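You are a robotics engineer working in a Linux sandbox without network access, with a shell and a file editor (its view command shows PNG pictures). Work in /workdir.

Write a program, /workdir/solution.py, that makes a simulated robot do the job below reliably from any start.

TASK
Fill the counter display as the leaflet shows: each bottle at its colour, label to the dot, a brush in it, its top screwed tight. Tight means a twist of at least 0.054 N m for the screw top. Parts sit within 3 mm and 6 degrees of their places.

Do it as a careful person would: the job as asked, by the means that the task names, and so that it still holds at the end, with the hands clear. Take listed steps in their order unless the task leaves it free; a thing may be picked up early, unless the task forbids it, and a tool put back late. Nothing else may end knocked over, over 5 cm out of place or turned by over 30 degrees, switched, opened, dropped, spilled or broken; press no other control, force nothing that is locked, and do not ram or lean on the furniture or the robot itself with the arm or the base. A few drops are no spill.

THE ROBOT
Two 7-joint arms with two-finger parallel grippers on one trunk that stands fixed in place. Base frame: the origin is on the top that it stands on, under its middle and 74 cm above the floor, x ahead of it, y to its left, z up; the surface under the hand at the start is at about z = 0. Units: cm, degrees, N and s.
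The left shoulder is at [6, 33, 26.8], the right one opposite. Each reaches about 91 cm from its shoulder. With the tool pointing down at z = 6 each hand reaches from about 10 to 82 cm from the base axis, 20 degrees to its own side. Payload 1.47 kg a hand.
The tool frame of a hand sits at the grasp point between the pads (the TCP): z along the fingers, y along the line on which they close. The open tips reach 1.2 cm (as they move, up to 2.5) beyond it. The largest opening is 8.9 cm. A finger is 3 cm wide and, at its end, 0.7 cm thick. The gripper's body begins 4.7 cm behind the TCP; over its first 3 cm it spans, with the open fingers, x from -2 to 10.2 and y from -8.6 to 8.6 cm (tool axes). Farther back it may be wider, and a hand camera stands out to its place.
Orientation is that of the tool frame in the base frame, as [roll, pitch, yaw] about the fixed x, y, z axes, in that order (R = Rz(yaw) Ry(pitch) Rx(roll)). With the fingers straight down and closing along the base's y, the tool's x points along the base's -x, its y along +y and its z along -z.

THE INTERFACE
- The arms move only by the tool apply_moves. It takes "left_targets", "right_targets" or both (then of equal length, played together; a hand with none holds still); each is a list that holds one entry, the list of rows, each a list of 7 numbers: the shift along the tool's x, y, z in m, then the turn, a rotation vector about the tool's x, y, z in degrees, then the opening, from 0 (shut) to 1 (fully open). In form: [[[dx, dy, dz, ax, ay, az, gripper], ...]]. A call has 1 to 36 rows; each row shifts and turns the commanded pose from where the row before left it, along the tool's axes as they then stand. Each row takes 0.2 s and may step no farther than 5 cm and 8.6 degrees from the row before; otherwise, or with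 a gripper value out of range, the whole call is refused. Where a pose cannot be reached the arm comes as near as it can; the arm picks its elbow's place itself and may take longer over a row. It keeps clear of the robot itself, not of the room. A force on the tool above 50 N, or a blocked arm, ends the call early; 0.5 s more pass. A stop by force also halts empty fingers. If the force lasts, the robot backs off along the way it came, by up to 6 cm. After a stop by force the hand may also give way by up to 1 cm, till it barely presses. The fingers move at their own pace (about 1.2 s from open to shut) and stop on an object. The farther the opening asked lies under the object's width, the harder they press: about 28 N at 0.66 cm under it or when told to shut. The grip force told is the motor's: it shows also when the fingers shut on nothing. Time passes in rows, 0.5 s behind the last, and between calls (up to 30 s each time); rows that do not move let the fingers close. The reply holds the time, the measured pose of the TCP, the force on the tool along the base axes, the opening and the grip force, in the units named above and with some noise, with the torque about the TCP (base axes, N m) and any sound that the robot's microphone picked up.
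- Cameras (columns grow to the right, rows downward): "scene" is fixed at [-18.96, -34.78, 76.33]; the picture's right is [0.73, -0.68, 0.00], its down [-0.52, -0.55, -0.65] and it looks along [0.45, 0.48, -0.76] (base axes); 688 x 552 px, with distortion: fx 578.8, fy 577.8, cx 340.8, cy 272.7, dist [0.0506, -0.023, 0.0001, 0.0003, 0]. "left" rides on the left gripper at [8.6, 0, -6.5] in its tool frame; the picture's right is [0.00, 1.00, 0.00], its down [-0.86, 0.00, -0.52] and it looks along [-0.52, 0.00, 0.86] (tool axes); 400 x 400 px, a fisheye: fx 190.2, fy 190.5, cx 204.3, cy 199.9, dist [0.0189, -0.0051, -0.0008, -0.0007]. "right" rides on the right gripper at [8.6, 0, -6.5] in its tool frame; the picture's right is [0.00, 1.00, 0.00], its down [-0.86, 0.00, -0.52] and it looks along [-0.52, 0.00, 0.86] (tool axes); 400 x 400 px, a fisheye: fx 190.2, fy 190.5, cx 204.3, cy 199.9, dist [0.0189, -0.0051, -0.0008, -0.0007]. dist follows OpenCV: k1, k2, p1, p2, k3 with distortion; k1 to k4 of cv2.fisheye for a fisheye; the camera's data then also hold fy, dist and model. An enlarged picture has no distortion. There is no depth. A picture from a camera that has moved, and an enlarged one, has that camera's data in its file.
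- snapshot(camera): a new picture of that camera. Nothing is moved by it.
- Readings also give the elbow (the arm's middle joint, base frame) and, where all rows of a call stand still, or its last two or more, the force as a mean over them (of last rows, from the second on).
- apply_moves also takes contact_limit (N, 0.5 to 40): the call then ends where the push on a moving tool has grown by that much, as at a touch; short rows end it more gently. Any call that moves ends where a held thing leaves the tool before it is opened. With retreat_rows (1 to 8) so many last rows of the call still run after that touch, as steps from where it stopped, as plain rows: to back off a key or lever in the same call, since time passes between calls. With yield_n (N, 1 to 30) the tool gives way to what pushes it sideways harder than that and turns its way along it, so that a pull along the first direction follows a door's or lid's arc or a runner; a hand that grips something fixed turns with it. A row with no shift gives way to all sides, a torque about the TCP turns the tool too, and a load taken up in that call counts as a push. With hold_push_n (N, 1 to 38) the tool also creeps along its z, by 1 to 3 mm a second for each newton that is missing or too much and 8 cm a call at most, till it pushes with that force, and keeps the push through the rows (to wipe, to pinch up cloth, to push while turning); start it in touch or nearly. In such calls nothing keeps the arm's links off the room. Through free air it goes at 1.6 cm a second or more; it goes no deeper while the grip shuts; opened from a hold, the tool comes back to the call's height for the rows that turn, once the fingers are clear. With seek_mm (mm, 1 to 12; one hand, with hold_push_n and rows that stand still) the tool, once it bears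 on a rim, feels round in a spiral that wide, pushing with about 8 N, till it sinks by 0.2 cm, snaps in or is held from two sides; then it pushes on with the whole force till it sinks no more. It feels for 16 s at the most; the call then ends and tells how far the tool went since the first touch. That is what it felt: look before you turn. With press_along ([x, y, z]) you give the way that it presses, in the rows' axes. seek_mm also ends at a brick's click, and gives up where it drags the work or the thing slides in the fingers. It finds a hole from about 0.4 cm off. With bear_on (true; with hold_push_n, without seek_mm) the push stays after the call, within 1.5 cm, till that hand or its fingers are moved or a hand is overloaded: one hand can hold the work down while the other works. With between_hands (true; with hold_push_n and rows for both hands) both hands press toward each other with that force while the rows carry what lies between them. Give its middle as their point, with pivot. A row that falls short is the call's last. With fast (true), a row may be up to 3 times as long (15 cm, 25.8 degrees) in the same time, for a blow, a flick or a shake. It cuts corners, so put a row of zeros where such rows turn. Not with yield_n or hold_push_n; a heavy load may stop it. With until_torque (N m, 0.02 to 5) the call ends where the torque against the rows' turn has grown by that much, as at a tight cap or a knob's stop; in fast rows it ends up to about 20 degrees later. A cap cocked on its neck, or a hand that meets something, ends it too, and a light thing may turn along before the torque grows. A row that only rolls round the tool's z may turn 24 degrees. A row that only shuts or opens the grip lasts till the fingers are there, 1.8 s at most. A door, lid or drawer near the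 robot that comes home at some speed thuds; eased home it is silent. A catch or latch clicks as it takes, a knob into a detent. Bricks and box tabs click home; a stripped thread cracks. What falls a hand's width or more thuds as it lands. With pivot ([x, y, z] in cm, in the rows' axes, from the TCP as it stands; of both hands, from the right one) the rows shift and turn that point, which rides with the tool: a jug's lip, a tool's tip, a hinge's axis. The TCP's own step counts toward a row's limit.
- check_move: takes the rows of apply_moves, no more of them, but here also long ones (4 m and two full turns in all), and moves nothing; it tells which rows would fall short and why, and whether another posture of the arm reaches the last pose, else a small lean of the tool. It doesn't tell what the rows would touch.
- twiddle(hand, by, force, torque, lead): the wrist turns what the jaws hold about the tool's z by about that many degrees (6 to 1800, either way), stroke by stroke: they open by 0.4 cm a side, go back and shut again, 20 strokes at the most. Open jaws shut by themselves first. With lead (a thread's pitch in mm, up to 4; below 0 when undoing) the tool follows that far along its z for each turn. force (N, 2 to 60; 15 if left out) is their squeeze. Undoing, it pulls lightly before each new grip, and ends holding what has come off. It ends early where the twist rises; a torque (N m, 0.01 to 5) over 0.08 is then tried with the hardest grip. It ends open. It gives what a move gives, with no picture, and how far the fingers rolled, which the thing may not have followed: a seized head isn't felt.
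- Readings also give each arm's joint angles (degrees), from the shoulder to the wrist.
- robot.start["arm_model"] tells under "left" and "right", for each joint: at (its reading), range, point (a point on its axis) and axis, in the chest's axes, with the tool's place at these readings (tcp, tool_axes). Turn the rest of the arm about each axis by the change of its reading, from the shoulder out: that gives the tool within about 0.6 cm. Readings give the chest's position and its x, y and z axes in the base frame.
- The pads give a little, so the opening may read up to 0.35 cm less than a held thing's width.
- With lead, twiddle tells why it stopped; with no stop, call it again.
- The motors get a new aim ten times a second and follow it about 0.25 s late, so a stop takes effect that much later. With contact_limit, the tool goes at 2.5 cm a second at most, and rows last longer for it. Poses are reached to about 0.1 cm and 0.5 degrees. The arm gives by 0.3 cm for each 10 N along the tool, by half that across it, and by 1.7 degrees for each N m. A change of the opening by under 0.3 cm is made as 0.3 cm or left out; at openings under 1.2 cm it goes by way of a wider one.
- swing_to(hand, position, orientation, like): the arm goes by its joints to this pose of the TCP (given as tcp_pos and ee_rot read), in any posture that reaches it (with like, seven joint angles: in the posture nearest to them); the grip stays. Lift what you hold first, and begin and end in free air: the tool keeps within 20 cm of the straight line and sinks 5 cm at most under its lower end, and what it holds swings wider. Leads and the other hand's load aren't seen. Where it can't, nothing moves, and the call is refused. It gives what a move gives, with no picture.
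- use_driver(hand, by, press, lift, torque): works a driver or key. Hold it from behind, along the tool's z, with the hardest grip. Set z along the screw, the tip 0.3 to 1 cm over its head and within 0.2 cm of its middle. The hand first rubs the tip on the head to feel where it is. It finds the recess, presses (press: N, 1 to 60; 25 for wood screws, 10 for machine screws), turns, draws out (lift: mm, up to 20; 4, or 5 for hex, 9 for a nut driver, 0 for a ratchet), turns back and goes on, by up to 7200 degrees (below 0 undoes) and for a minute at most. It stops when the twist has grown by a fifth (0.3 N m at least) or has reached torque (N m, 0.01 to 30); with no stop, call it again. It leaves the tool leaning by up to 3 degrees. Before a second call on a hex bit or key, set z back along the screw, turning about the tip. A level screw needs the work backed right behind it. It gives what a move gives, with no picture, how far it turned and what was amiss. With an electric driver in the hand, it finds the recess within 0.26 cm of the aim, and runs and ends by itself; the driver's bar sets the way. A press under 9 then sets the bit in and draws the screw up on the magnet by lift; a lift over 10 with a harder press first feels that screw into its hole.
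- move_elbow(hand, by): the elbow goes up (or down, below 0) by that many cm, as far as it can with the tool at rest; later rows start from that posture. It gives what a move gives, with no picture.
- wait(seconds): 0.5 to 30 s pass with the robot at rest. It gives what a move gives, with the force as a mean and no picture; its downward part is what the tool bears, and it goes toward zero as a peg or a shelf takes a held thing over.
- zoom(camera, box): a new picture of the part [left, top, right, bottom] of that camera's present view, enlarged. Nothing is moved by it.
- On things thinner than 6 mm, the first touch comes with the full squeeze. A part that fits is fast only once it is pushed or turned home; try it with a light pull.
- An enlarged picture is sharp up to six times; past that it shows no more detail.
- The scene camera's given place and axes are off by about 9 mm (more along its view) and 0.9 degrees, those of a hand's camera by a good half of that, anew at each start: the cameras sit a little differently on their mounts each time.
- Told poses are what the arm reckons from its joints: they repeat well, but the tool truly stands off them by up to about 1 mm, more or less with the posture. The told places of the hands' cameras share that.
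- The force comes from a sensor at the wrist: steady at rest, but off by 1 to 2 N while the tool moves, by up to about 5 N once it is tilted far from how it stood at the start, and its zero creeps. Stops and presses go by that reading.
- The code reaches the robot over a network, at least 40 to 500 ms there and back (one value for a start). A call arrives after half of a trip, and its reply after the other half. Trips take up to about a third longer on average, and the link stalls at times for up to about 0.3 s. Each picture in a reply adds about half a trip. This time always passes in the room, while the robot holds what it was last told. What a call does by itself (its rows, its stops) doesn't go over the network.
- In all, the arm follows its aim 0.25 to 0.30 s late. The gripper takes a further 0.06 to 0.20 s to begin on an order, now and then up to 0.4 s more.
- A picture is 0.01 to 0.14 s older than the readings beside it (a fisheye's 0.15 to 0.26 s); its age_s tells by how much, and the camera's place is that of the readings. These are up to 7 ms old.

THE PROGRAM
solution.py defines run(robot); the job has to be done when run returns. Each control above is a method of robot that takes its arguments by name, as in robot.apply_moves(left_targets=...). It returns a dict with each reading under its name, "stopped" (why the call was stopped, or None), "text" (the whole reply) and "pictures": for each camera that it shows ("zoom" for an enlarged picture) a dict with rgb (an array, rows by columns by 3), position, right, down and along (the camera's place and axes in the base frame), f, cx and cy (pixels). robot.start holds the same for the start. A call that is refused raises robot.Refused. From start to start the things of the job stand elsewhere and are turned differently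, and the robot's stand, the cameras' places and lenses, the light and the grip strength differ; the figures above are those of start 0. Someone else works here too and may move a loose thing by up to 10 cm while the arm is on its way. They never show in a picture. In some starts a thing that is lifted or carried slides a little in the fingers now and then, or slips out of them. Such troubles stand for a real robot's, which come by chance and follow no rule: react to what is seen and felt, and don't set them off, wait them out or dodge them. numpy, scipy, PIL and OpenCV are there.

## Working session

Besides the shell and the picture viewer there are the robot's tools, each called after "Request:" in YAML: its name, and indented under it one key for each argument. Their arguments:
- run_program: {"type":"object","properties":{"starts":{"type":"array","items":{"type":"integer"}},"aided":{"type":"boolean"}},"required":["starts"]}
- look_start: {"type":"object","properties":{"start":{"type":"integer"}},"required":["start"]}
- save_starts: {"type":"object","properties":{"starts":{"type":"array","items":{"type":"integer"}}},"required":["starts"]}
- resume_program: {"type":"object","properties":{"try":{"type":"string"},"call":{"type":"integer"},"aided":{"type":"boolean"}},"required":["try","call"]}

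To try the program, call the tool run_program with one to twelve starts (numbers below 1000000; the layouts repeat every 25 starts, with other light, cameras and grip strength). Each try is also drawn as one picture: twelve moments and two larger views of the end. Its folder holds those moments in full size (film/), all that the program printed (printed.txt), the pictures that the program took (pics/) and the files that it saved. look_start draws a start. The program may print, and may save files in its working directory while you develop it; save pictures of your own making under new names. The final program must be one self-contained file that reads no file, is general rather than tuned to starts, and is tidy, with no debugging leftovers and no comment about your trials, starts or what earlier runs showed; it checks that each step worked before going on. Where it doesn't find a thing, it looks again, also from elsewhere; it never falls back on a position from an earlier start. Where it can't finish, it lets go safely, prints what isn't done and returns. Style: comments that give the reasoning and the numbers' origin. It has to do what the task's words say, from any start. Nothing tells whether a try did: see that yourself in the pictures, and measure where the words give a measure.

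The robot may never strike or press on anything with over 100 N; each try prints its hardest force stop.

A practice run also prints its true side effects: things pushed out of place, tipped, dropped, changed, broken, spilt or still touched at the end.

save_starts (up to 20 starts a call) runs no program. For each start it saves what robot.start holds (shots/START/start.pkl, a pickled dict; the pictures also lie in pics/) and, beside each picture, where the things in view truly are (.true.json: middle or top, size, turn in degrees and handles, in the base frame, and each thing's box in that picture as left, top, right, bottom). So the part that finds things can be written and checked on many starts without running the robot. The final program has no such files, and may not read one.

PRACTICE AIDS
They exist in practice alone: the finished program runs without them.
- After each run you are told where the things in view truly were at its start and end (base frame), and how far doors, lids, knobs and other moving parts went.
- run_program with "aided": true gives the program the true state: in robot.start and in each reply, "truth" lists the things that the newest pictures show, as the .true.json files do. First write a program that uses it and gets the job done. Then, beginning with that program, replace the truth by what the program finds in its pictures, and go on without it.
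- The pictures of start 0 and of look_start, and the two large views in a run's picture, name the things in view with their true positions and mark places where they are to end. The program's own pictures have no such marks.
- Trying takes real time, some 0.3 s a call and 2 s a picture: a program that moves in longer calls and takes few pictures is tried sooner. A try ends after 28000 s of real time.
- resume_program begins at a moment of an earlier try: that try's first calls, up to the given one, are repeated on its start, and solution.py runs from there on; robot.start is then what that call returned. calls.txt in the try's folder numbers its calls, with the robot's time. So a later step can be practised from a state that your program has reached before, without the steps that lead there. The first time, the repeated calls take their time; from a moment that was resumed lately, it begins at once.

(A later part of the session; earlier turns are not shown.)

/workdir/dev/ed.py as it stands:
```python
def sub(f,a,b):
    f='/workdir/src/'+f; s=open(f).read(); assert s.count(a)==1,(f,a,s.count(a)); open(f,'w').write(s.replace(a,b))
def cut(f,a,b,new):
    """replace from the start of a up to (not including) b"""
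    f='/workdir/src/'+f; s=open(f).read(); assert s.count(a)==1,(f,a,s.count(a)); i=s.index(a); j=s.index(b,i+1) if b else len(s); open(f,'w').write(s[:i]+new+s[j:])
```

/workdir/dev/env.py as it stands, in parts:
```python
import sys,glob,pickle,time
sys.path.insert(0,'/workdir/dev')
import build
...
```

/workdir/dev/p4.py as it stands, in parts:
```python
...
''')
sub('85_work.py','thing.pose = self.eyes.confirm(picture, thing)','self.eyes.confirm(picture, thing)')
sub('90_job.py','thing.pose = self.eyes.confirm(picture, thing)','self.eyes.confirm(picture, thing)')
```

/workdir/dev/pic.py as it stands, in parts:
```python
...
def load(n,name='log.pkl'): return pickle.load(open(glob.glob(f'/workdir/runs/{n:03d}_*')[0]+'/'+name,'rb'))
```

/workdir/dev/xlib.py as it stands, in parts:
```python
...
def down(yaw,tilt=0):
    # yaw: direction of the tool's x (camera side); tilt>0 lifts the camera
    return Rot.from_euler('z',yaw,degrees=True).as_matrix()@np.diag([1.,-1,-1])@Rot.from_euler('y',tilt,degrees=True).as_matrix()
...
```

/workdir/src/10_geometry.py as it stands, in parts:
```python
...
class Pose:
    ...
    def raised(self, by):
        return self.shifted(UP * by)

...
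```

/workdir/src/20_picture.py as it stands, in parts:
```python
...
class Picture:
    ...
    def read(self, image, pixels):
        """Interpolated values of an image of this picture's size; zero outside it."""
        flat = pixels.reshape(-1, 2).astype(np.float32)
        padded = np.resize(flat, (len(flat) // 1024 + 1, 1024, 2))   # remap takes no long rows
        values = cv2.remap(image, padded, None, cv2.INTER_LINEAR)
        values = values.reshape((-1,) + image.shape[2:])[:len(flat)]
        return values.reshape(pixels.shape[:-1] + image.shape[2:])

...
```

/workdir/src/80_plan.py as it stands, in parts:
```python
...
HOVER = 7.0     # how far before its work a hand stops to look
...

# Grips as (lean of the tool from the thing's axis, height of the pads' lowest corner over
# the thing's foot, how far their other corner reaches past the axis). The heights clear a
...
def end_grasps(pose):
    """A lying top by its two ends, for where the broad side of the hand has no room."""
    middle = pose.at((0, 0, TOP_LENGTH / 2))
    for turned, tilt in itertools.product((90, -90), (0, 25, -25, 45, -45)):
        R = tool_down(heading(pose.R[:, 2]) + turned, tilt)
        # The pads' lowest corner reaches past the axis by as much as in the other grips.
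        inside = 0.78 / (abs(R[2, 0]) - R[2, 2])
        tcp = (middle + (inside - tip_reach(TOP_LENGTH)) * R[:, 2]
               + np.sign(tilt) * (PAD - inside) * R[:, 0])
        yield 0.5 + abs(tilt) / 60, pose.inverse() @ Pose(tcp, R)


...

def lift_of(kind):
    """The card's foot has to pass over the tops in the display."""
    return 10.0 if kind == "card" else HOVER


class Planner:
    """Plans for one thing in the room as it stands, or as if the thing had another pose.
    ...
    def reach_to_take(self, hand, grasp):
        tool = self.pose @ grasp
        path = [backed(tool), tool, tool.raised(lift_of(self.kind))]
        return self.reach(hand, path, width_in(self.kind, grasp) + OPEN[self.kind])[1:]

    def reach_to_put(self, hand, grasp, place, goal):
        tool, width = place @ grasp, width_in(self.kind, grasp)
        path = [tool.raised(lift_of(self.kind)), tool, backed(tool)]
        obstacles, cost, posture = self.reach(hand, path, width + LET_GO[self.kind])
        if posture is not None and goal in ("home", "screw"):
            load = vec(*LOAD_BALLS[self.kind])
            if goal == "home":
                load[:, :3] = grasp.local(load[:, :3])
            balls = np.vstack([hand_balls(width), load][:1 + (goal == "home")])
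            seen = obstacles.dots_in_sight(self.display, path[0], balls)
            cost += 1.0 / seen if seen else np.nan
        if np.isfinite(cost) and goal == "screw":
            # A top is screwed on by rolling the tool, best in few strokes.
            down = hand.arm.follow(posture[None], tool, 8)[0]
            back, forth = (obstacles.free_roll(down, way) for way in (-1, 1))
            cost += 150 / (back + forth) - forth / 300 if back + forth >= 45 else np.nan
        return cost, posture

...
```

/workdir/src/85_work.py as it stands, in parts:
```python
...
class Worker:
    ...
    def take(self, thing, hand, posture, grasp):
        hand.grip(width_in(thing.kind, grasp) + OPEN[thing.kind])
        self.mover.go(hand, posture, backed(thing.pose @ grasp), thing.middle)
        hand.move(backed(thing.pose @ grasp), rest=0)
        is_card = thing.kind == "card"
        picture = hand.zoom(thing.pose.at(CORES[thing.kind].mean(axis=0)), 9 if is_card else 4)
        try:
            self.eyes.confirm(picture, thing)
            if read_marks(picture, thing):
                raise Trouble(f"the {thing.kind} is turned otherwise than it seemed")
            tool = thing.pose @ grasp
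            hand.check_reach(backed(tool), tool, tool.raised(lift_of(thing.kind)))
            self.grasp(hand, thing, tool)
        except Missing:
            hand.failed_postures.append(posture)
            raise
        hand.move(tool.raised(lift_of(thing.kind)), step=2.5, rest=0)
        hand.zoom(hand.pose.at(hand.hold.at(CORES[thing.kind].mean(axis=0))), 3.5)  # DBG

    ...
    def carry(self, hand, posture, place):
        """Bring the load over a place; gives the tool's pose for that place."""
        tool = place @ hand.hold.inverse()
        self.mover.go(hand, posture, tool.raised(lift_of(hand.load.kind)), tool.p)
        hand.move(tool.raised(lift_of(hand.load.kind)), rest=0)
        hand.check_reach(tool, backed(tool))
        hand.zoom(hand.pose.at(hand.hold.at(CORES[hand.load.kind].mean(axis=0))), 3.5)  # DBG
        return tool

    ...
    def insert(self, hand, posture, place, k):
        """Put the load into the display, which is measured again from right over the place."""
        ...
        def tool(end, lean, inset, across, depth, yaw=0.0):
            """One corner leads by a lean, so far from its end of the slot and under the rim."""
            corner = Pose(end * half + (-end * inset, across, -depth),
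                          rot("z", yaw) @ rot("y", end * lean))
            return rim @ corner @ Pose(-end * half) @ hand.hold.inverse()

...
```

```bash
cd /workdir/dev; cat > /tmp/e.py <<'E'
import sys; sys.path.insert(0,'/workdir/dev')
from ed import *
f='80_plan.py'
sub(f,'(0, 25, -25, 45, -45)','(0, 25, -25, 45, -45, 58, -58)')
sub(f,'''def lift_of(kind):
    """The card's foot has to pass over the tops in the display."""
    return 10.0 if kind == "card" else HOVER


''','')
sub(f,'''# Grips as (lean''','''# How far a thing is lifted when it is taken, and from how high it is put down. The card's
# foot has to pass over the tops in the display.
LIFT = {"bottle": 3.0, "top": 3.0, "brush": HOVER, "card": 10.0}
DESCENT = {"bottle": HOVER, "top": HOVER, "brush": HOVER, "card": 10.0}

# Grips as (lean''')
sub(f,'tool, tool.raised(lift_of(self.kind))]','tool, tool.raised(LIFT[self.kind])]')
sub(f,'[tool.raised(lift_of(self.kind)), tool','[tool.raised(DESCENT[self.kind]), tool')
f='85_work.py'
s=open('/workdir/src/'+f).read()
s=s.replace('tool.raised(lift_of(thing.kind))','tool.raised(LIFT[thing.kind])').replace('lift_of(hand.load.kind)','DESCENT[hand.load.kind]').replace('lift_of(thing.kind)','DESCENT[thing.kind]')
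open('/workdir/src/'+f,'w').write(s)
E
python3 /tmp/e.py; grep -n lift_of ../src/*; python3 v7.py | grep -v "   no"; cd ..; for f in $(grep -l "left the tool" runs/02[6-8]*/trace.txt); do echo $f; grep -B1 -A5 "left the tool" $f | cut -c1-130 | grep -v spots; done
```

```text
101 [6.41 6.38] -40
   ok 4.9 r w3.4 lean45 h49 air 0.3/0.8 (at grasp 0.3/2.8)
   ok 6.6 r w3.4 lean25 h49 air 0.3/0.4 (at grasp 0.3/2.4)
105 [17.27 30.91] -134
   ok 2.3 l w1.9 lean32 h45 air 0.3/3.2 (at grasp 0.3/3.2)
   ok 2.3 l w1.9 lean32 h45 air 0.3/3.2 (at grasp 0.3/3.2)
105 [-1.86 40.61] -171
   ok 5.4 l w3.4 lean45 h98 air 0.3/2.3 (at grasp 0.3/2.3)
   ok 7.4 l w3.4 lean25 h98 air 0.3/1.6 (at grasp 0.3/1.6)
108 [16.73 37.34] 165
   ok 1.3 l w1.9 lean32 h-14 air 0.3/3.6 (at grasp 0.3/3.6)
   ok 2.4 l w1.9 lean32 h-14 air 0.3/3.2 (at grasp 0.3/3.2)
109 [ 2.44 21.83] 22
   ok 2.0 l w1.9 lean32 h-157 air 0.3/3.5 (at grasp 0.3/3.5)
   ok 2.3 l w1.9 lean32 h-157 air 0.3/3.5 (at grasp 0.3/3.5)
111 [15.01 35.02] 102
   ok 3.1 l w3.4 lean58 h12 air 0.3/2.8 (at grasp 0.3/2.8)
   ok 7.0 l w3.4 lean45 h12 air 0.3/2.4 (at grasp 0.3/2.4)
runs/026_start14/trace.txt
1475 screw 878.55 122.29 -0.03 [-0.8  0.3  1.1] 9.08
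1476   TEXT apply_moves ['stopped in row 5 (left hand): the held thing left the tool; the commanded pose is now the measured one']
1476 screw 893.01 107.83 0.0 [-0.1 -0.1  0.5] 9.02
1486 TROUBLE the left hand fell short by 1.1 cm
1486 plan lie 2.3
1486 TAKE top 1 [38.16 31.86  0.95] left lean 90.0 [  63.  -32.  -64.  155.  -40.   48. -153.]
1492 confirm top 0.91 [0.02 0.01 0.  ] 0.0 0.87
runs/026_start7/trace.txt
788 screw 876.19 113.71 0.07 [1.1 0.3 1.2] 8.36
789   TEXT apply_moves ['stopped in row 1 (right hand): the held thing left the tool; the commanded pose is now the measured one']
789 screw 878.19 111.71 0.01 [-0.9  1.2 -0.3] 8.35
791   TEXT apply_moves ['stopped in row 5 (right hand): the torque grew by the amount asked; the commanded pose is now the measure
791 screw 893.19 96.71 0.02 [-0.6  0.9  0.6] 8.08
793   TEXT apply_moves ['stopped in row 3 (right hand): the torque grew by the amount asked; the commanded pose is now the measure
793 screw 899.99 89.91 0.01 [-0.8  0.7  0.5] 8.08
--
1310 screw 923.58 111.82 0.04 [-0.3  1.5  0.7] 7.91
1312   TEXT apply_moves ['stopped in row 3 (right hand): the held thing left the tool; the commanded pose is now the measured one'
1312 screw 925.58 109.82 0.02 [-0.8  1.5  0.2] 7.93
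1313   TEXT apply_moves ['stopped in row 3 (right hand): the torque grew by the amount asked; the commanded pose is now the measur
1313 screw 934.18 101.22 0.02 [-1.   1.1 -0.3] 7.96
1314   TEXT apply_moves ['stopped in row 3 (right hand): the torque grew by the amount asked; the commanded pose is now the measur
1314 screw 939.79 95.61 0.03 [-0.8  1.2 -0.4] 7.88
runs/028_start110/trace.txt
574 gripped bottle left 2.79 [0.07 0.01 0.04]
575   TEXT apply_moves ['stopped in row 3 (left hand): the held thing left the tool; the commanded pose is now the measured one']
575 TROUBLE a bottle isn't where it was
579 recognise [ 19.56 -34.98   0.  ] [0.01 0.   0.01 0.01 0.02]
615 recognise [ 18.03 -40.88   0.  ] [0.47 0.36 0.63 0.58 0.43]
620 recognise [ 18.03 -40.88   0.  ] [0.4  0.34 0.62 0.41 0.29]
```

```bash
cd /workdir; ls; wc -l src/*.py; ls dev; cat dev/build.py; cat dev/troubles.sh; cat dev/tr.sh
```

```text
dev
pics
runs
shots
solution.py
src
src_bak1
src_bak2
src_bak3
start0
view
    34 src/00_head.py
   150 src/10_geometry.py
    68 src/15_things.py
   121 src/20_picture.py
   112 src/25_fitting.py
   148 src/30_arm.py
   146 src/40_hand.py
   439 src/50_room.py
    74 src/60_display.py
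    61 src/65_map.py
   160 src/66_close.py
   233 src/70_eyes.py
   227 src/80_plan.py
   333 src/85_work.py
   259 src/90_job.py
  2565 total
build.py
c1.py
e1.py
e10.py
e11.py
e12.py
e13.py
e14.py
e2.py
e3.py
e4.py
e5.py
e6.py
e7.py
e8.py
e9.py
ed.py
env.py
few.py
fix13_left.pkl
fix13_right.pkl
full.py
kin0.py
mont.py
p1.py
p2.py
p3.py
p4.py
pic.py
pics.py
s1.py
t1.py
t10.py
t11.py
t12.py
t13.py
t14.py
t15.py
t16.py
t17.py
t18.py
t19.py
t2.py
t20.py
t21.py
t3.py
t4.py
t5.py
t6.py
t7.py
t8.py
t9.py
tr.sh
troubles.sh
u1.py
u2.py
u3.py
u4.py
u5.py
u6.py
u7.py
u8.py
u9.py
v1.py
v2.py
v3.py
v4.py
v5.py
v6.py
v7.py
wrap.py
x1.py
x2.py
xlib.py
import sys,glob,re
def source(dbg=True):
    s=''.join(open(f).read() for f in sorted(glob.glob('/workdir/src/*.py')))
    if not dbg: s=''.join(l for l in s.splitlines(True) if '# DBG' not in l)
    return s.rstrip()+'\n'
if __name__=='__main__':
    if sys.argv[1]=='final': s=source(False)
    else: s=source()+'\n'+open('/workdir/dev/wrap.py').read()+''.join(open('/workdir/dev/'+f).read() for f in sys.argv[2:])
    open('/workdir/solution.py','w').write(s); compile(s,'solution.py','exec'); print(len(s.splitlines()),'lines')
#!/bin/bash
for d in /workdir/runs/$(printf %03d $1)_start*; do echo "== ${d##*start}: $(grep TROUBLE $d/trace.txt | sed "s/TROUBLE //; s/isn't where it was/MISSING/; s/the //g; s/there is //; s/would fall short from this posture/SHORT/" | awk '{t=$1; $1=""; if($0!=p){printf "%s%s;",t,$0} else printf "%s,",t; p=$0}' | cut -c1-${W:-420})"; done
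#!/bin/bash
# tr.sh RUN START [from_time] [to_time] [exclude regex]
f=$(ls -d /workdir/runs/$(printf %03d $1)_start$2)/trace.txt
awk -v a=${3:-0} -v b=${4:-999999} '($1+0>=a && $1+0<=b) || $1!~/^[0-9]/' $f | grep -v "every row is in reach\|${5:-recognise}" | sed 's/  */ /g; s/\[ /[/g; s/\. / /g; s/\.\]/]/g; s/ \]/]/g' | awk '{k=$2 $3 $4 $5 $6} k!=p && k!=pp && k!=ppp {print} {ppp=pp; pp=p; p=k}' | cut -c1-${W:-150}
```

```bash
cd /workdir; cat src/00_head.py src/10_geometry.py src/15_things.py src/20_picture.py
```

```text
"""Fill the counter display: six bottles, their brushes, their tops, then the header card.

Units are cm, degrees, N and N m, in the base frame unless a name says otherwise.
"""

import contextlib
import copy
import heapq
import itertools
from functools import cached_property

import cv2
import numpy as np
from scipy import ndimage
from scipy.optimize import least_squares, linear_sum_assignment
from scipy.spatial.transform import Rotation


class Trouble(Exception):
    """A step didn't go as planned; the job looks again and makes a new plan."""


class Refusal(Trouble):
    """The robot refused a call, and nothing has moved."""


class Missing(Trouble):
    """A thing isn't where it was; it is likely to be near a place."""

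    def __init__(self, thing, near):
        super().__init__(f"a {thing.kind} isn't where it was")
        self.thing, self.near = thing, near


# ======================================================================================
# Geometry
# ======================================================================================

UP = np.array([0.0, 0.0, 1.0])


def vec(*numbers):
    return np.array(numbers, float)


def norm(v):
    return np.linalg.norm(v, axis=-1)


def unit(v):
    return v / np.maximum(norm(v), 1e-9)[..., None]


def wrap(degrees):
    return (degrees + 180.0) % 360.0 - 180.0


def heading(v):
    return float(np.degrees(np.arctan2(v[1], v[0])))


def level(yaw):
    """The level unit vector with this heading."""
    return vec(np.cos(np.radians(yaw)), np.sin(np.radians(yaw)), 0.0)


def rot(axis, degrees):
    """The turn about the x, y or z axis; an array of angles gives an array of matrices."""
    a = np.radians(degrees)
    k = "xyz".index(axis)
    i, j = (k + 1) % 3, (k + 2) % 3
    R = np.zeros(np.shape(a) + (3, 3))
    R[..., k, k] = 1.0
    R[..., i, i] = R[..., j, j] = np.cos(a)
    R[..., j, i] = np.sin(a)
    R[..., i, j] = -np.sin(a)
    return R


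def turn(rotvec):
    return Rotation.from_rotvec(rotvec, degrees=True).as_matrix()


def rotvec(R):
    return Rotation.from_matrix(R).as_rotvec(degrees=True)


def tool_down(yaw, tilt=0.0, roll=0.0):
    """Fingers down, the camera's side toward the heading yaw.

    A positive tilt leans the tool about its closing line so that the camera rises.
    """
    return rot("z", yaw) @ np.diag([1.0, -1.0, -1.0]) @ rot("y", tilt) @ rot("x", roll)


class Pose:
    """A frame: its place p and its axes, the columns of R."""

    def __init__(self, p=(0, 0, 0), R=None):
        self.p = np.array(p, float)
        self.R = np.eye(3) if R is None else np.array(R, float)

    def __matmul__(self, other):
        return Pose(self.at(other.p), self.R @ other.R)

    def inverse(self):
        return Pose(-self.p @ self.R, self.R.T)

    def at(self, points):
        return np.asarray(points, float) @ self.R.T + self.p

    def local(self, points):
        return (np.asarray(points, float) - self.p) @ self.R

    def shifted(self, by):
        return Pose(self.p + by, self.R)

    def raised(self, by):
        return self.shifted(UP * by)

    def toward(self, other, share):
        return Pose(self.p + share * (other.p - self.p),
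                    self.R @ turn(share * rotvec(self.R.T @ other.R)))

    def gap(self, other):
        """The distance and the angle to another pose."""
        return float(norm(other.p - self.p)), float(norm(rotvec(self.R.T @ other.R)))

    @property
    def yaw(self):
        return heading(self.R[:, 0])

    @property
    def is_upright(self):
        return self.R[2, 2] > 0.9

    @property
    def is_inverted(self):
        return self.R[2, 2] < -0.9


def upright(p, yaw=0.0):
    return Pose(p, rot("z", yaw))


def along_path(poses, step=2.5, angle=12.0):
    """The poses with others filled in, so that no step is longer than given."""
    out = [poses[0]]
    for a, b in zip(poses, poses[1:]):
        distance, turned = a.gap(b)
        n = int(max(1, np.ceil(distance / step), np.ceil(turned / angle)))
        out += [a.toward(b, (i + 1) / n) for i in range(n)]
    return out


def grid(*axes):
    """All points with these x, y and z values, indexed in that order."""
    return np.stack(np.meshgrid(*axes, indexing="ij"), axis=-1).astype(float)


def box_corners(size):
    return grid(*[(-side / 2, side / 2) for side in size]).reshape(-1, 3)


class Solids:
    """Boxes as (pose, size, rounding); the rounding of their upright edges makes cylinders."""

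    def __init__(self, boxes):
        self.axes = np.hstack([pose.R for pose, _, _ in boxes])
        self.offset = np.hstack([pose.p @ pose.R for pose, _, _ in boxes])
        self.half = np.array([size for _, size, _ in boxes], float) / 2
        self.rounding = np.array([rounding for _, _, rounding in boxes], float)

    def distance(self, points):
        """From each point to the nearest box; negative inside one."""
        local = points @ self.axes - self.offset
        d = np.abs(local.reshape(points.shape[:-1] + self.half.shape)) - self.half
        dx, dy, dz = d[..., 0] + self.rounding, d[..., 1] + self.rounding, d[..., 2]
        side = (np.sqrt(np.maximum(dx, 0) ** 2 + np.maximum(dy, 0) ** 2)
                + np.minimum(np.maximum(dx, dy), 0) - self.rounding)
        return (np.sqrt(np.maximum(side, 0) ** 2 + np.maximum(dz, 0) ** 2)
                + np.minimum(np.maximum(side, dz), 0)).min(axis=-1)


# ======================================================================================
# The things of the job. Their sizes were measured in enlarged pictures.
# ======================================================================================

# Each thing's frame has its origin under its middle and z along its upright axis. A
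# bottle's label and the card's print face -y. The display's origin lies under the middle
# of its row of dots, which runs along x; the pockets and the slot lie behind it, at +y.
DISPLAY_TOP = 2.2
DOT_RADIUS = 0.9
DOTS = vec(*[(5.0 * (k - 2.5), 0.0, DISPLAY_TOP) for k in range(6)])
POCKETS = DOTS + (0.0, 3.2, -1.0)   # the middles of their floors
SLOT = vec(0.0, 7.42, 0.8)
RACK_TOP = 5.0
RACK_HOLES = vec(*[(3.5 * i, 4.0 * j, 0.8) for i in (-1, 0, 1) for j in (-0.5, 0.5)])

BOTTLE_WIDTH, BOTTLE_DIAGONAL, BOTTLE_HEIGHT = 2.8, 3.55, 4.9
TOP_WIDTH, TOP_LENGTH = 1.9, 3.4
HEAD_WIDTH, BRUSH_LENGTH = 1.2, 5.2
CARD_LENGTH, CARD_THICKNESS, CARD_HEIGHT = 16.0, 0.2, 11.0
WIDTHS = {"bottle": BOTTLE_WIDTH, "top": TOP_WIDTH, "brush": HEAD_WIDTH, "card": CARD_THICKNESS}

# Boxes as (middle, size, rounding of the upright edges).
SHAPES = {
    "display": [((0, 3.3, 1.1), (32, 10, DISPLAY_TOP), 0)],
    "rack": [((0, 0, 2.5), (11.5, 8, RACK_TOP), 0)],
    "rest": [((0, 0, 0.9), (18, 4, 1.8), 0)],
    "card": [((0, 0, 5.5), (CARD_LENGTH, CARD_THICKNESS, CARD_HEIGHT), 0)],
    "bottle": [((0, 0, 1.85), (BOTTLE_WIDTH, BOTTLE_WIDTH, 3.7), 0.3),
               ((0, 0, 4.3), (1.4, 1.4, 1.2), 0.7)],
    "brush": [((0, 0, 4.7), (HEAD_WIDTH, HEAD_WIDTH, 1.0), 0.6),
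              ((0, 0, 2.1), (0.4, 0.4, 4.2), 0.2)],
    "top": [((0, 0, 1.7), (TOP_WIDTH, TOP_WIDTH, TOP_LENGTH), 0.95)],
}

# Balls (x, y, z, radius) that cover a thing while it is carried.
LOAD_BALLS = {
    "card": [(x, 0, z, 1.0) for x in np.linspace(-7.3, 7.3, 7) for z in (0.8, 4, 7, 10.2)],
    "bottle": [(0, 0, 1.7, 2.3), (0, 0, 4.2, 0.9)],
    "brush": [(0, 0, z, 0.6) for z in (0.5, 2, 3.4, 4.7)],
    "top": [(0, 0, 1.0, 1.3), (0, 0, 2.4, 1.3)],
}


class Thing:
    def __init__(self, kind, pose, base=None):
        self.kind, self.pose = kind, pose
        self.base = base        # the rack, rest or display in which it sits
        self.home = None        # the number of its pocket, once it is in the display
        self.colour = None
        self.is_tight = False
        self.troubles = 0
        self.has_stayed = False     # it seemed to be gone, but a better view found it in place
        # How plainly each side shows its label or open end (see MARKS); NaN till it is seen.
        self.marks = np.full({"bottle": 4, "top": 2}.get(kind, 1), np.nan)

    @property
    def is_oriented(self):
        return self.marks[0] >= 1 or not np.isnan(self.marks[1:]).any()

    def boxes(self):
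        return [(self.pose @ Pose(middle), size, rounding)
                for middle, size, rounding in SHAPES[self.kind]]

    @property
    def middle(self):
        return self.pose.at(SHAPES[self.kind][0][0])


# ======================================================================================
# Pictures
# ======================================================================================

# A hand camera's told place and axes (right, down, along) in the tool frame.
CAMERA_PLACE = vec(8.6, 0.0, -6.5)
CAMERA_AXES = rot("y", -31.13) @ rot("z", 90.0)

# The tints (see Picture.tint) of the green table and of grey under the room's light.
TABLE_TINT, GREY_TINT = vec(0.21, 0.06), vec(0.03, 0.15)


class Mount:
    """How a camera really sits on its hand: its place, and its turn from the told axes."""

    def __init__(self):
        self.place, self.twist = CAMERA_PLACE.copy(), np.zeros(3)


class Picture:
    """A hand camera's picture, whole (a fisheye) or enlarged (a pinhole)."""

    def __init__(self, data, tool, mount):
        self.rgb, self.tool, self.mount = data["rgb"], tool, mount
        self.focal = vec(data["f"], data.get("fy", data["f"]))
        self.middle = vec(data["cx"], data["cy"])
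        self.fisheye = data["dist"] if data.get("model") == "fisheye" else None
        u, _, vt = np.linalg.svd(vec(data["right"], data["down"], data["along"]).T)
        self.told_axes = u @ vt

    @property
    def camera(self):
        """The camera's pose. The told axes have more digits than the tool's reading."""
        tool_axes = self.told_axes @ CAMERA_AXES.T
        return Pose(self.tool.p + tool_axes @ self.mount.place,
                    self.told_axes @ turn(self.mount.twist))

    def pixels(self, v):
        """The pixels at which directions in the camera's frame appear."""
        if self.fisheye is None:
            return v[..., :2] / np.maximum(v[..., 2:], 1e-3) * self.focal + self.middle
        side = np.hypot(v[..., 0], v[..., 1]) + 1e-9
        angle = np.minimum(np.arctan2(side, v[..., 2]), 1.6)
        bent = angle * np.polyval([*self.fisheye[::-1], 1.0], angle * angle)
        return v[..., :2] * (bent / side)[..., None] * self.focal + self.middle

    def project(self, points):
        return self.pixels(self.camera.local(points))

    def inside(self, pixels, border=1):
        size = vec(*self.rgb.shape[1::-1])
        return np.all((pixels >= border) & (pixels <= size - 1 - border), axis=-1)

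    def read(self, image, pixels):
        """Interpolated values of an image of this picture's size; zero outside it."""
        flat = pixels.reshape(-1, 2).astype(np.float32)
        padded = np.resize(flat, (len(flat) // 1024 + 1, 1024, 2))   # remap takes no long rows
        values = cv2.remap(image, padded, None, cv2.INTER_LINEAR)
        values = values.reshape((-1,) + image.shape[2:])[:len(flat)]
        return values.reshape(pixels.shape[:-1] + image.shape[2:])

    def sample(self, image, points):
        return self.read(image, self.project(points))

    @cached_property
    def logs(self):
        """Logarithms of the colours: their differences don't change with the light."""
        return np.log(cv2.GaussianBlur(self.rgb.astype(np.float32), (0, 0), 0.8) + 10)

    @cached_property
    def tint(self):
        """Per pixel, how green and how warm it is."""
        red, green, blue = cv2.split(self.logs)
        return np.dstack([green - (red + blue) / 2, red - blue])

    @cached_property
    def table(self):
        """The table's tint and brightness here; each picture has a colour cast of its own."""
        tint, bright = self.tint[::3, ::3], self.logs[::3, ::3, 1]
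        like = (norm((tint - TABLE_TINT) / (0.1, 0.4)) < 1) & (bright > 3.8)
        if like.mean() < 0.02:
            return TABLE_TINT, float(np.median(bright))
        return np.median(tint[like], axis=0), float(np.median(bright[like]))

    def unlike(self, tint):
        """0 on a ground of this tint, in light or shade, and 1 on other colours or grey."""
        off = norm((self.tint - tint) / (0.2, 0.5))
        return np.clip((off - 0.2) / 0.6, 0, 1).astype(np.float32)

    @cached_property
    def tinted(self):
        return self.unlike(self.table[0])

    @cached_property
    def apart(self):
        """As tinted, for whole pictures: a small green thing shows mainly by being dark."""
        bright, weight = self.logs[..., 1], self.bare + 1e-3
        around = cv2.GaussianBlur(bright * weight, (0, 0), 8) / cv2.GaussianBlur(weight, (0, 0), 8)
        return np.maximum(self.tinted, np.clip((np.abs(around - bright) - 0.15) / 0.35, 0, 1))

    @cached_property
    def bare(self):
        """1 where the table's tint is seen for certain; dark pixels have no sure tint."""
        bare = (self.tinted < 0.4) & (self.logs[..., 1] > 3.5)
        return cv2.morphologyEx(np.uint8(bare), cv2.MORPH_OPEN, np.ones((3, 3))).astype(np.float32)

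    @cached_property
    def wood(self):
        """1 well inside the warm tint of wood; the margin drops the leaflet's small prints."""
        green, warm = cv2.split(np.float32(self.tint - self.table[0] + TABLE_TINT))
        wood = (warm > 0.45) & (green < 0.17) & (self.logs[..., 1] > 3.6)
        wood = cv2.morphologyEx(np.uint8(wood), cv2.MORPH_OPEN, np.ones((11, 11)))
        return cv2.erode(wood, np.ones((5, 5))).astype(np.float32)

    @cached_property
    def white(self):
        """The weakest colour, as a share of the brightest white in the picture."""
        weakest = cv2.GaussianBlur(self.rgb.min(axis=2).astype(np.float32), (0, 0), 0.7)
        return weakest / max(np.percentile(weakest, 99.5), 1.0)
```

```bash
cd /workdir; cat src/25_fitting.py src/30_arm.py src/40_hand.py
```

```text
# ======================================================================================
# Fitting shapes to pictures: first a coarse search, then their outlines
# ======================================================================================

def circle(radius, z, count=24):
    a = np.linspace(0, 2 * np.pi, count, endpoint=False)
    return np.c_[radius * np.cos(a), radius * np.sin(a), np.full(count, z)]


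def patch(middle, half, pitch, z):
    """A level square of points about a middle."""
    steps = pitch * np.arange(-round(half / pitch), round(half / pitch) + 1)
    return grid(middle[0] + steps, middle[1] + steps, [z])[:, :, 0]


def correlate(values, weights):
    return cv2.filter2D(values.astype(np.float32), -1, weights.astype(np.float32),
                        borderType=cv2.BORDER_CONSTANT)


def contrast(inside, outside):
    """Weights that give the mean of one region less the mean of another."""
    return inside / inside.sum() - outside / outside.sum()


def within(local, middle, half):
    return np.all(np.abs(local[..., :2] - middle) <= half, axis=-1)


def best_place(points, scores, yaws, near=None, reach=None):
    """The best score and its pose, from scores(yaw) on a patch of points."""
    barred = 0.0 if near is None else 1e6 * (norm(points[..., :2] - near[:2]) > reach)
    best = (-np.inf, None)
    for yaw in yaws:
        score = scores(yaw) - barred
        i = np.unravel_index(score.argmax(), score.shape)
        if score[i] > best[0]:
            best = (float(score[i]), upright(points[i] * (1, 1, 0), yaw))
    return best


def outline(picture, points, count=64):
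    """Points spread along the outline of a convex shape, and its normals in the picture."""
    pixels = picture.project(points)
    ring = cv2.convexHull(pixels.astype(np.float32), returnPoints=False)[:, 0]
    sides = np.roll(pixels[ring], -1, axis=0) - pixels[ring]
    ends = np.cumsum(norm(sides))
    places = (np.arange(count) + 0.5) / count * ends[-1]
    i = np.searchsorted(ends, places)
    share = ((ends[i] - places) / norm(sides[i]))[:, None]
    return (share * points[ring[i]] + (1 - share) * points[np.roll(ring, -1)[i]],
            unit(sides[i, ::-1] * (1, -1)))


def slide_on_table(pose, change, about):
    """Shift a pose along x and y and, with a third number, turn it about the vertical."""
    turned = rot("z", np.degrees(change[2]) if len(change) > 2 else 0.0)
    return Pose(about + turned @ (pose.p - about) + (change[0], change[1], 0), turned @ pose.R)


def fit_outline(views, points, pose, freedoms=3, reaches=(0.4, 0.25, 0.15, 0.1), far_only=False):
    """Move a convex shape until its outline lies where each view's image falls off.

    views are pairs of a picture and an image of it that is high on the shape. Blur makes a
    shape look larger or smaller all round, so each view's outline may also grow. far_only
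    leaves out the edges of an upper face under which the thing's side is seen.
    Gives the pose, the share of the outline that fits, and the growth.
    """
    for reach in reaches:
        about = pose.at(points.mean(axis=0))
        offsets = np.linspace(-reach, reach, 41)
        slopes, misses, strengths = [], [], []
        for index, (picture, image) in enumerate(views):
            edge, normals = outline(picture, pose.at(points))
            scale = picture.focal[0] / picture.camera.local(about)[2]    # pixels to the cm
            pixels = picture.project(edge)
            probes = pixels[:, None] + normals[:, None] * (offsets * scale)[:, None]
            apron = normals[:, None] * max(1.5, 0.04 * scale)
            fall = picture.read(image, probes - apron) - picture.read(image, probes + apron)
            seen = picture.inside(probes, 3).all(axis=1)
            if far_only:
                downward = picture.project(edge - UP) - pixels
                seen &= np.sum(downward * normals, axis=1) < 0.15 * scale
            fall *= 1 - 0.3 * (offsets / reach) ** 2
            peak = np.maximum(fall - 0.7 * fall.max(axis=1, keepdims=True), 0) + 1e-9
            peak[np.abs(offsets - offsets[fall.argmax(axis=1), None]) > 0.08] = 0
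            misses.append((peak @ offsets / peak.sum(axis=1))[seen])
            strengths.append(fall.max(axis=1)[seen])
            nudged = [slide_on_table(pose, change, about).at(pose.local(edge))
                      for change in 0.01 * np.eye(freedoms)]
            slope = [np.sum((picture.project(p) - pixels) * normals, axis=1) / (0.01 * scale)
                     for p in nudged]
            growth = np.tile(np.arange(len(views)) == index, (len(edge), 1))
            slopes.append(np.c_[np.transpose(slope), growth][seen])
        slopes, misses, strengths = map(np.concatenate, (slopes, misses, strengths))
        sharp = strengths > 0.12
        if sharp.sum() < 12:
            return pose, 0.0, 0.0
        weights = sharp * np.minimum(strengths, 0.4) / 0.4
        damping = np.diag([0.05] * freedoms + [3.0] * len(views))
        left = misses * 0
        for _ in range(5):
            robust = weights / (1 + (left / (0.2 * reach)) ** 2)
            change = np.linalg.solve(slopes.T * robust @ slopes + damping,
                                     slopes.T @ (robust * misses))
            left = misses - slopes @ change
        pose = slide_on_table(pose, change[:freedoms], about)
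    fitting = np.sum(sharp & (np.abs(left) < 0.6 * reach))
    expected = max(len(sharp), (24 if far_only else 40) * len(views))
    return pose, fitting / expected, float(change[freedoms:].mean())


# ======================================================================================
# The arms' shape and reach
# ======================================================================================

# The joints' axes and the links' lengths of arm_model with all joints at zero. The left
# arm is the mirror image of the right one.
JOINT_AXES = "zyzyzyz"
UPPER_ARM = vec(5.25, 0, 29.3)
FOREARM = vec(-7.75, 0, 34.25)
WRIST_TO_TCP = vec(-7.6, 0, 24.68)
TOOL_AT_ZERO = np.diag([-1.0, -1.0, 1.0])
FULL_OPENING = 8.88

# Balls (x, y, z, radius) that cover the links, read off side views of the arm. Links 1
# to 3 count from the shoulder, link 4 from the elbow, links 5 and 6 from the wrist.
LINK_BALLS = {
    1: [(0, -1.5, -11, 4.7), (0, -5, -5, 4.0), (0, -5, 0, 4.7), (0, 1, 0, 4.7)],
    2: [(0, 8.5, 0, 4.7), (0, 8.5, 7, 4.3), (0, 4, 12, 4.7), (0, 0, 16, 4.6)],
    3: [(1, 1.5, 22, 4.5), (5.25, 5, 29.3, 4.3), (5.25, -1, 29.3, 4.3)],
    4: [(0, -7.5, 0, 4.4), (-4.5, -6, 5.5, 4.3), (-7.75, -1, 11, 4.4)],
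    5: [(0, 0, -16, 4.0), (0, -2.5, -11, 3.8), (0, -6, -5.5, 3.2), (0, -5.5, 0, 3.8)],
    6: [(0, 0, 0, 3.9), (-7.6, 0, -0.8, 3.9), (-4, 0, 2.5, 3.9), (-7.6, 0, 5, 3.9)],
}
BALL_LINK = np.array([link for link, balls in LINK_BALLS.items() for _ in balls])
BALLS = np.array([ball for balls in LINK_BALLS.values() for ball in balls], float)

# The gripper's body, its camera and the box on its back, in the tool frame.
BODY_BALLS = np.array(
    [(0, y, -6.6, 2.5) for y in (-3, 0, 3)] + [(0, y, -10, 3.2) for y in (-2.2, 2.2)]
    + [(0, y, -14.5, 3.9) for y in (-1, 1)]
    + [(9.3, 0, -8.1, 2.3), (5.5, 0, -11.3, 1.2), (-4.5, 0, -10, 2.3)], float)
FINGER_BALLS = 28   # so many of hand_balls() belong to the fingers


def tip_reach(opening):
    """How far the tips stand beyond the TCP: they swing on links of 5.5 cm."""
    return np.sqrt(5.5 ** 2 - (opening / 2 - 0.85) ** 2) - 3.0


def hand_balls(opening):
    """Balls that cover the hand: pads (3.1 by 0.7 cm), the bars behind them, the links."""
    tip, y = tip_reach(opening), opening / 2
    finger = [(x, y + 0.35, tip - back, 0.36)
              for x in (-1.2, 0, 1.2) for back in (0.36, 1.7, 3.2)]
    finger += [(0, y + 0.7, tip - 1.6, 0.8), (0, y + 0.7, tip - 3.0, 0.8),
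               (0, y + 1.2, tip - 4.6, 1.5), (0, y + 3.0, tip - 5.9, 1.0),
               (0, 5.0 + 0.62 * y, -3.6 - 0.7 * y, 1.0)]
    finger = np.array(finger, float)
    return np.vstack([finger, finger * (1, -1, 1, 1), BODY_BALLS])


class Kinematics:
    """Forward and inverse kinematics of one arm, on arrays of postures in degrees."""

    def __init__(self, start, side):
        model = start["arm_model"][side]
        self.shoulder = vec(*start["chest position"]) + model["point"][0]
        self.range = np.array(model["range"], float)
        self.mirror = np.diag([1.0, -1.0 if side == "left" else 1.0, 1.0])

    def chain(self, q):
        """Each link's origin and axes, and the TCP, for a right arm at the origin."""
        R, origin, links = np.eye(3), np.zeros((len(q), 3)), []
        for joint, axis in enumerate(JOINT_AXES):
            if joint in (3, 4, 6):
                origin = origin + R @ {3: UPPER_ARM, 4: FOREARM, 6: WRIST_TO_TCP}[joint]
            R = R @ rot(axis, q[:, joint])
            links.append((origin, R))
        return links

    def forward(self, q):
        """The TCP's places, the tool's axes and the middles of the links' balls."""
        links = self.chain(q)
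        middles = [origin[:, None] + BALLS[BALL_LINK == link, :3] @ R.swapaxes(1, 2)
                   for link, (origin, R) in enumerate(links, start=1)]
        tcp, R = links[-1]
        return (tcp @ self.mirror + self.shoulder,
                self.mirror @ R @ TOOL_AT_ZERO @ self.mirror,
                np.concatenate(middles, axis=1) @ self.mirror + self.shoulder)

    def pose(self, q):
        p, R, _ = self.forward(q[None])
        return Pose(p[0], R[0])

    def follow(self, q, pose, rounds=3):
        """Where postures go for a pose nearby: the robot takes the least joint motion.

        Those that don't get there come back as NaN.
        """
        p = (pose.p - self.shoulder) @ self.mirror
        R7 = self.mirror @ pose.R @ self.mirror @ TOOL_AT_ZERO
        for _ in range(rounds):
            links = self.chain(q)
            tcp, R = links[-1]
            axes = np.stack([R[:, :, "xyz".index(axis)]
                             for axis, (_, R) in zip(JOINT_AXES, links)], axis=1)
            arms = tcp[:, None] - np.stack([origin for origin, _ in links], axis=1)
            J = np.concatenate([np.cross(axes, arms), 30 * axes], axis=2)   # 30 cm a radian
            error = np.hstack([p - tcp, 15 * np.cross(R, R7[None], axis=1).sum(axis=2)])
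            weights = np.linalg.solve(J.swapaxes(1, 2) @ J + 0.1 * np.eye(6), error[..., None])
            q = q + np.degrees(J @ weights)[..., 0]
        return np.where(norm(error)[:, None] < 0.3, q, np.nan)

    def inverse(self, pose):
        """Postures for a pose, always in the same order; NaN where one doesn't exist.

        The spare joint is spent on the side of the tool to which the wrist stands off.
        That fixes the wrist and so the elbow's angle; the forearm has to be square to
        the sixth axis, which leaves two swivels, each with two shoulder postures.
        """
        p = self.mirror @ (pose.p - self.shoulder)
        R7 = self.mirror @ pose.R @ self.mirror @ TOOL_AT_ZERO
        q7 = wrap(np.arange(0.0, 360.0, 6.0) - heading(-p @ R7))
        R6 = R7 @ rot("z", -q7)
        wrist = p - R6 @ WRIST_TO_TCP
        a, b = norm(UPPER_ARM), norm(FOREARM)
        with np.errstate(invalid="ignore"):
            q4 = np.degrees(np.arccos(UPPER_ARM @ FOREARM / (a * b))
                            + np.arccos((norm(wrist) ** 2 - a * a - b * b) / (2 * a * b)))
            bend = rot("y", q4)
            line0 = unit(UPPER_ARM + bend @ FOREARM)
            across0 = np.cross([0.0, 1.0, 0.0], line0)
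            line, axis6 = unit(wrist), R6[:, :, 1]
            lean = np.sum(line * axis6, axis=1)
            square = axis6 - lean[:, None] * line
            share = (-lean * np.sum(bend[:, :, 2] * line0, axis=1)
                     / (np.sum(bend[:, :, 2] * across0, axis=1) * norm(square)))[:, None]
            rest = np.sqrt(1 - share ** 2) * np.cross(unit(square), line)
        frame0 = np.stack([line0, across0, np.cross(line0, across0)], axis=1)
        postures = []
        for across in (share * unit(square) + rest, share * unit(square) - rest):
            R3 = np.stack([line, across, np.cross(line, across)], axis=2) @ frame0
            R56 = (R3 @ bend).swapaxes(1, 2) @ R6
            q5 = np.degrees(np.arctan2(-R56[:, 0, 1], R56[:, 1, 1]))
            q6 = wrap(np.degrees(np.arctan2(-R56[:, 2, 0], R56[:, 2, 2])) - 40) + 40
            for s in (1, -1):
                q1 = np.degrees(np.arctan2(s * R3[:, 1, 2], s * R3[:, 0, 2]))
                q2 = s * np.degrees(np.arccos(np.clip(R3[:, 2, 2], -1, 1)))
                q3 = np.degrees(np.arctan2(s * R3[:, 2, 1], -s * R3[:, 2, 0]))
                postures.append(np.stack([q1, q2, q3, q4, q5, q6, q7], axis=1))
        return np.concatenate(postures)

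    def slack(self, q):
        """Degrees left to the nearest joint limit; negative for a posture that is NaN."""
        left = np.minimum(q - self.range[:, 0], self.range[:, 1] - q)
        return np.nan_to_num(left, nan=-1.0).min(axis=-1)


# ======================================================================================
# Moving a hand and looking with it
# ======================================================================================

class Link:
    """The robot's controls, with its newest readings."""

    def __init__(self, robot):
        self.robot, self.readings = robot, robot.start

    def call(self, control, **arguments):
        try:
            reply = getattr(self.robot, control)(**arguments)
        except self.robot.Refused as refusal:
            raise Refusal(str(refusal)) from refusal
        if "left_tcp_pos" in reply:
            self.readings = reply
        return reply


class Hand:
    def __init__(self, link, side):
        self.link, self.side = link, side
        self.arm = Kinematics(link.readings, side)
        self.mount = Mount()
        self.lens = link.readings["pictures"][side]
        self.aim = self.pose    # the commanded pose, from which rows count
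        self.asked = min(self.opening, FULL_OPENING)
        self.load = None        # the thing that it holds
        self.hold = None        # that thing's pose in the tool frame
        self.width = 0.0        # and its width between the pads
        self.has_missed = False     # the load didn't go in with this hold
        self.failed_postures = []

    def reading(self, name):
        return np.array(self.link.readings[f"{self.side}_{name}"], float)

    @property
    def pose(self):
        turned = Rotation.from_euler("xyz", self.reading("ee_rot"), degrees=True)
        return Pose(self.reading("tcp_pos"), turned.as_matrix())

    @property
    def posture(self):
        return self.reading("joint angles")

    @property
    def opening(self):
        return float(self.reading("gripper_width"))

    @property
    def is_empty(self):
        """The fingers are told to shut 0.8 cm under the width; the pads give by half that."""
        return self.opening < self.asked + min(0.35, 0.4 * self.width)

    def check_load(self):
        if self.load is not None and self.is_empty:
            thing, self.load = self.load, None
            thing.base = None
            raise Missing(thing, self.pose.p)

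    def rows(self, path):
        return [[*(a.local(b.p) / 100).tolist(), *rotvec(a.R.T @ b.R).tolist(),
                 self.asked / FULL_OPENING] for a, b in zip(path, path[1:])]

    def move(self, *poses, step=4.0, angle=8.0, rest=1, **limits):
        """Go straight through the poses and rest some rows. Tells if a limit stopped it."""
        path = along_path([self.aim, *poses], step, angle) + [poses[-1]] * rest
        for first in range(0, len(path) - 1, 36):
            part = path[first:first + 37]
            targets = {f"{self.side}_targets": [self.rows(part)]}
            stopped = self.link.call("apply_moves", **targets, **limits)["stopped"]
            self.aim = part[-1]
            if stopped:
                # After a stop the commanded pose lies on the path, as far as the tool got.
                here = self.pose
                self.aim = min(along_path(part, 0.02, 0.25),
                               key=lambda p: norm(vec(*p.gap(here)) * (1, 0.1)))
            distance, turned = self.aim.gap(self.pose)
            # The commanded pose isn't told and drifts from the sum of the rows, while the
            # measured one sticks some 0.03 cm off it: halfway between them is the best guess.
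            astray = distance > 0.6 or turned > 3.0
            self.aim = self.aim.toward(self.pose, 1.0 if astray else 0.5)
            self.check_load()
            if stopped:
                return stopped
            if astray:
                self.failed_postures.append(self.posture)
                raise Trouble(f"the {self.side} hand fell short by {distance:.1f} cm")
        return None

    def reaches(self, *poses):
        """Ask the robot whether it would get through these poses: it keeps clear of itself."""
        rows = self.rows(along_path([self.aim, *poses], 2.0, 20.0))
        reply = self.link.call("check_move", **{f"{self.side}_targets": [rows]})
        return "fall short" not in reply["text"]

    def check_reach(self, *poses):
        if not self.reaches(*poses):
            self.failed_postures.append(self.posture)
            raise Refusal(f"the {self.side} arm would fall short from this posture")

    def press(self, force, **seek):
        """Push straight down for a moment; with seek_mm, feel round till the load sinks."""
        targets = {f"{self.side}_targets": [self.rows([self.aim] * 9)]}
        self.link.call("apply_moves", **targets, hold_push_n=force, **seek,
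                       press_along=(-UP @ self.aim.R).tolist())
        self.aim = self.pose

    def grip(self, opening):
        self.asked = float(np.clip(opening, 0.0, FULL_OPENING))
        targets = {f"{self.side}_targets": [self.rows([self.aim, self.aim])]}
        self.link.call("apply_moves", **targets)

    def swing(self, posture, pose=None):
        """Go by the joints to a posture; its pose may be given more exactly."""
        pose = pose or self.arm.pose(posture)
        angles = Rotation.from_matrix(pose.R).as_euler("xyz", degrees=True)
        reply = self.link.call("swing_to", hand=self.side, position=pose.p.tolist(),
                               orientation=angles.tolist(), like=posture.tolist())
        distance, turned = pose.gap(self.pose)
        astray = reply["stopped"] or distance > 1.0 or turned > 4.0
        self.aim = self.pose if astray else pose
        self.check_load()
        if astray:
            raise Trouble(f"the {self.side} arm's swing ended early: {reply['stopped']}")

    def snapshot(self):
        data = self.link.call("snapshot", camera=self.side)["pictures"][self.side]
        return Picture(data, self.pose, self.mount)

    def zoom(self, point, radius):
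        """An enlarged picture of a ball about a point, or None if that is out of view."""
        direction = Pose(self.pose.at(self.mount.place), self.pose.R @ CAMERA_AXES).local(point)
        whole = Picture(self.lens, self.pose, self.mount)
        middle, size = whole.pixels(direction), min(whole.rgb.shape[:2])
        if not whole.inside(middle, 20):
            return None
        # Enlarging more than six times shows no more detail.
        half = np.clip(whole.focal[0] * np.arctan(radius / norm(direction)), size / 12, size / 3)
        middle = np.clip(middle, half, size - half)
        box = [int(round(v)) for v in (*(middle - half), *(middle + half))]
        data = self.link.call("zoom", camera=self.side, box=box)["pictures"]["zoom"]
        return Picture(data, self.pose, self.mount)
```

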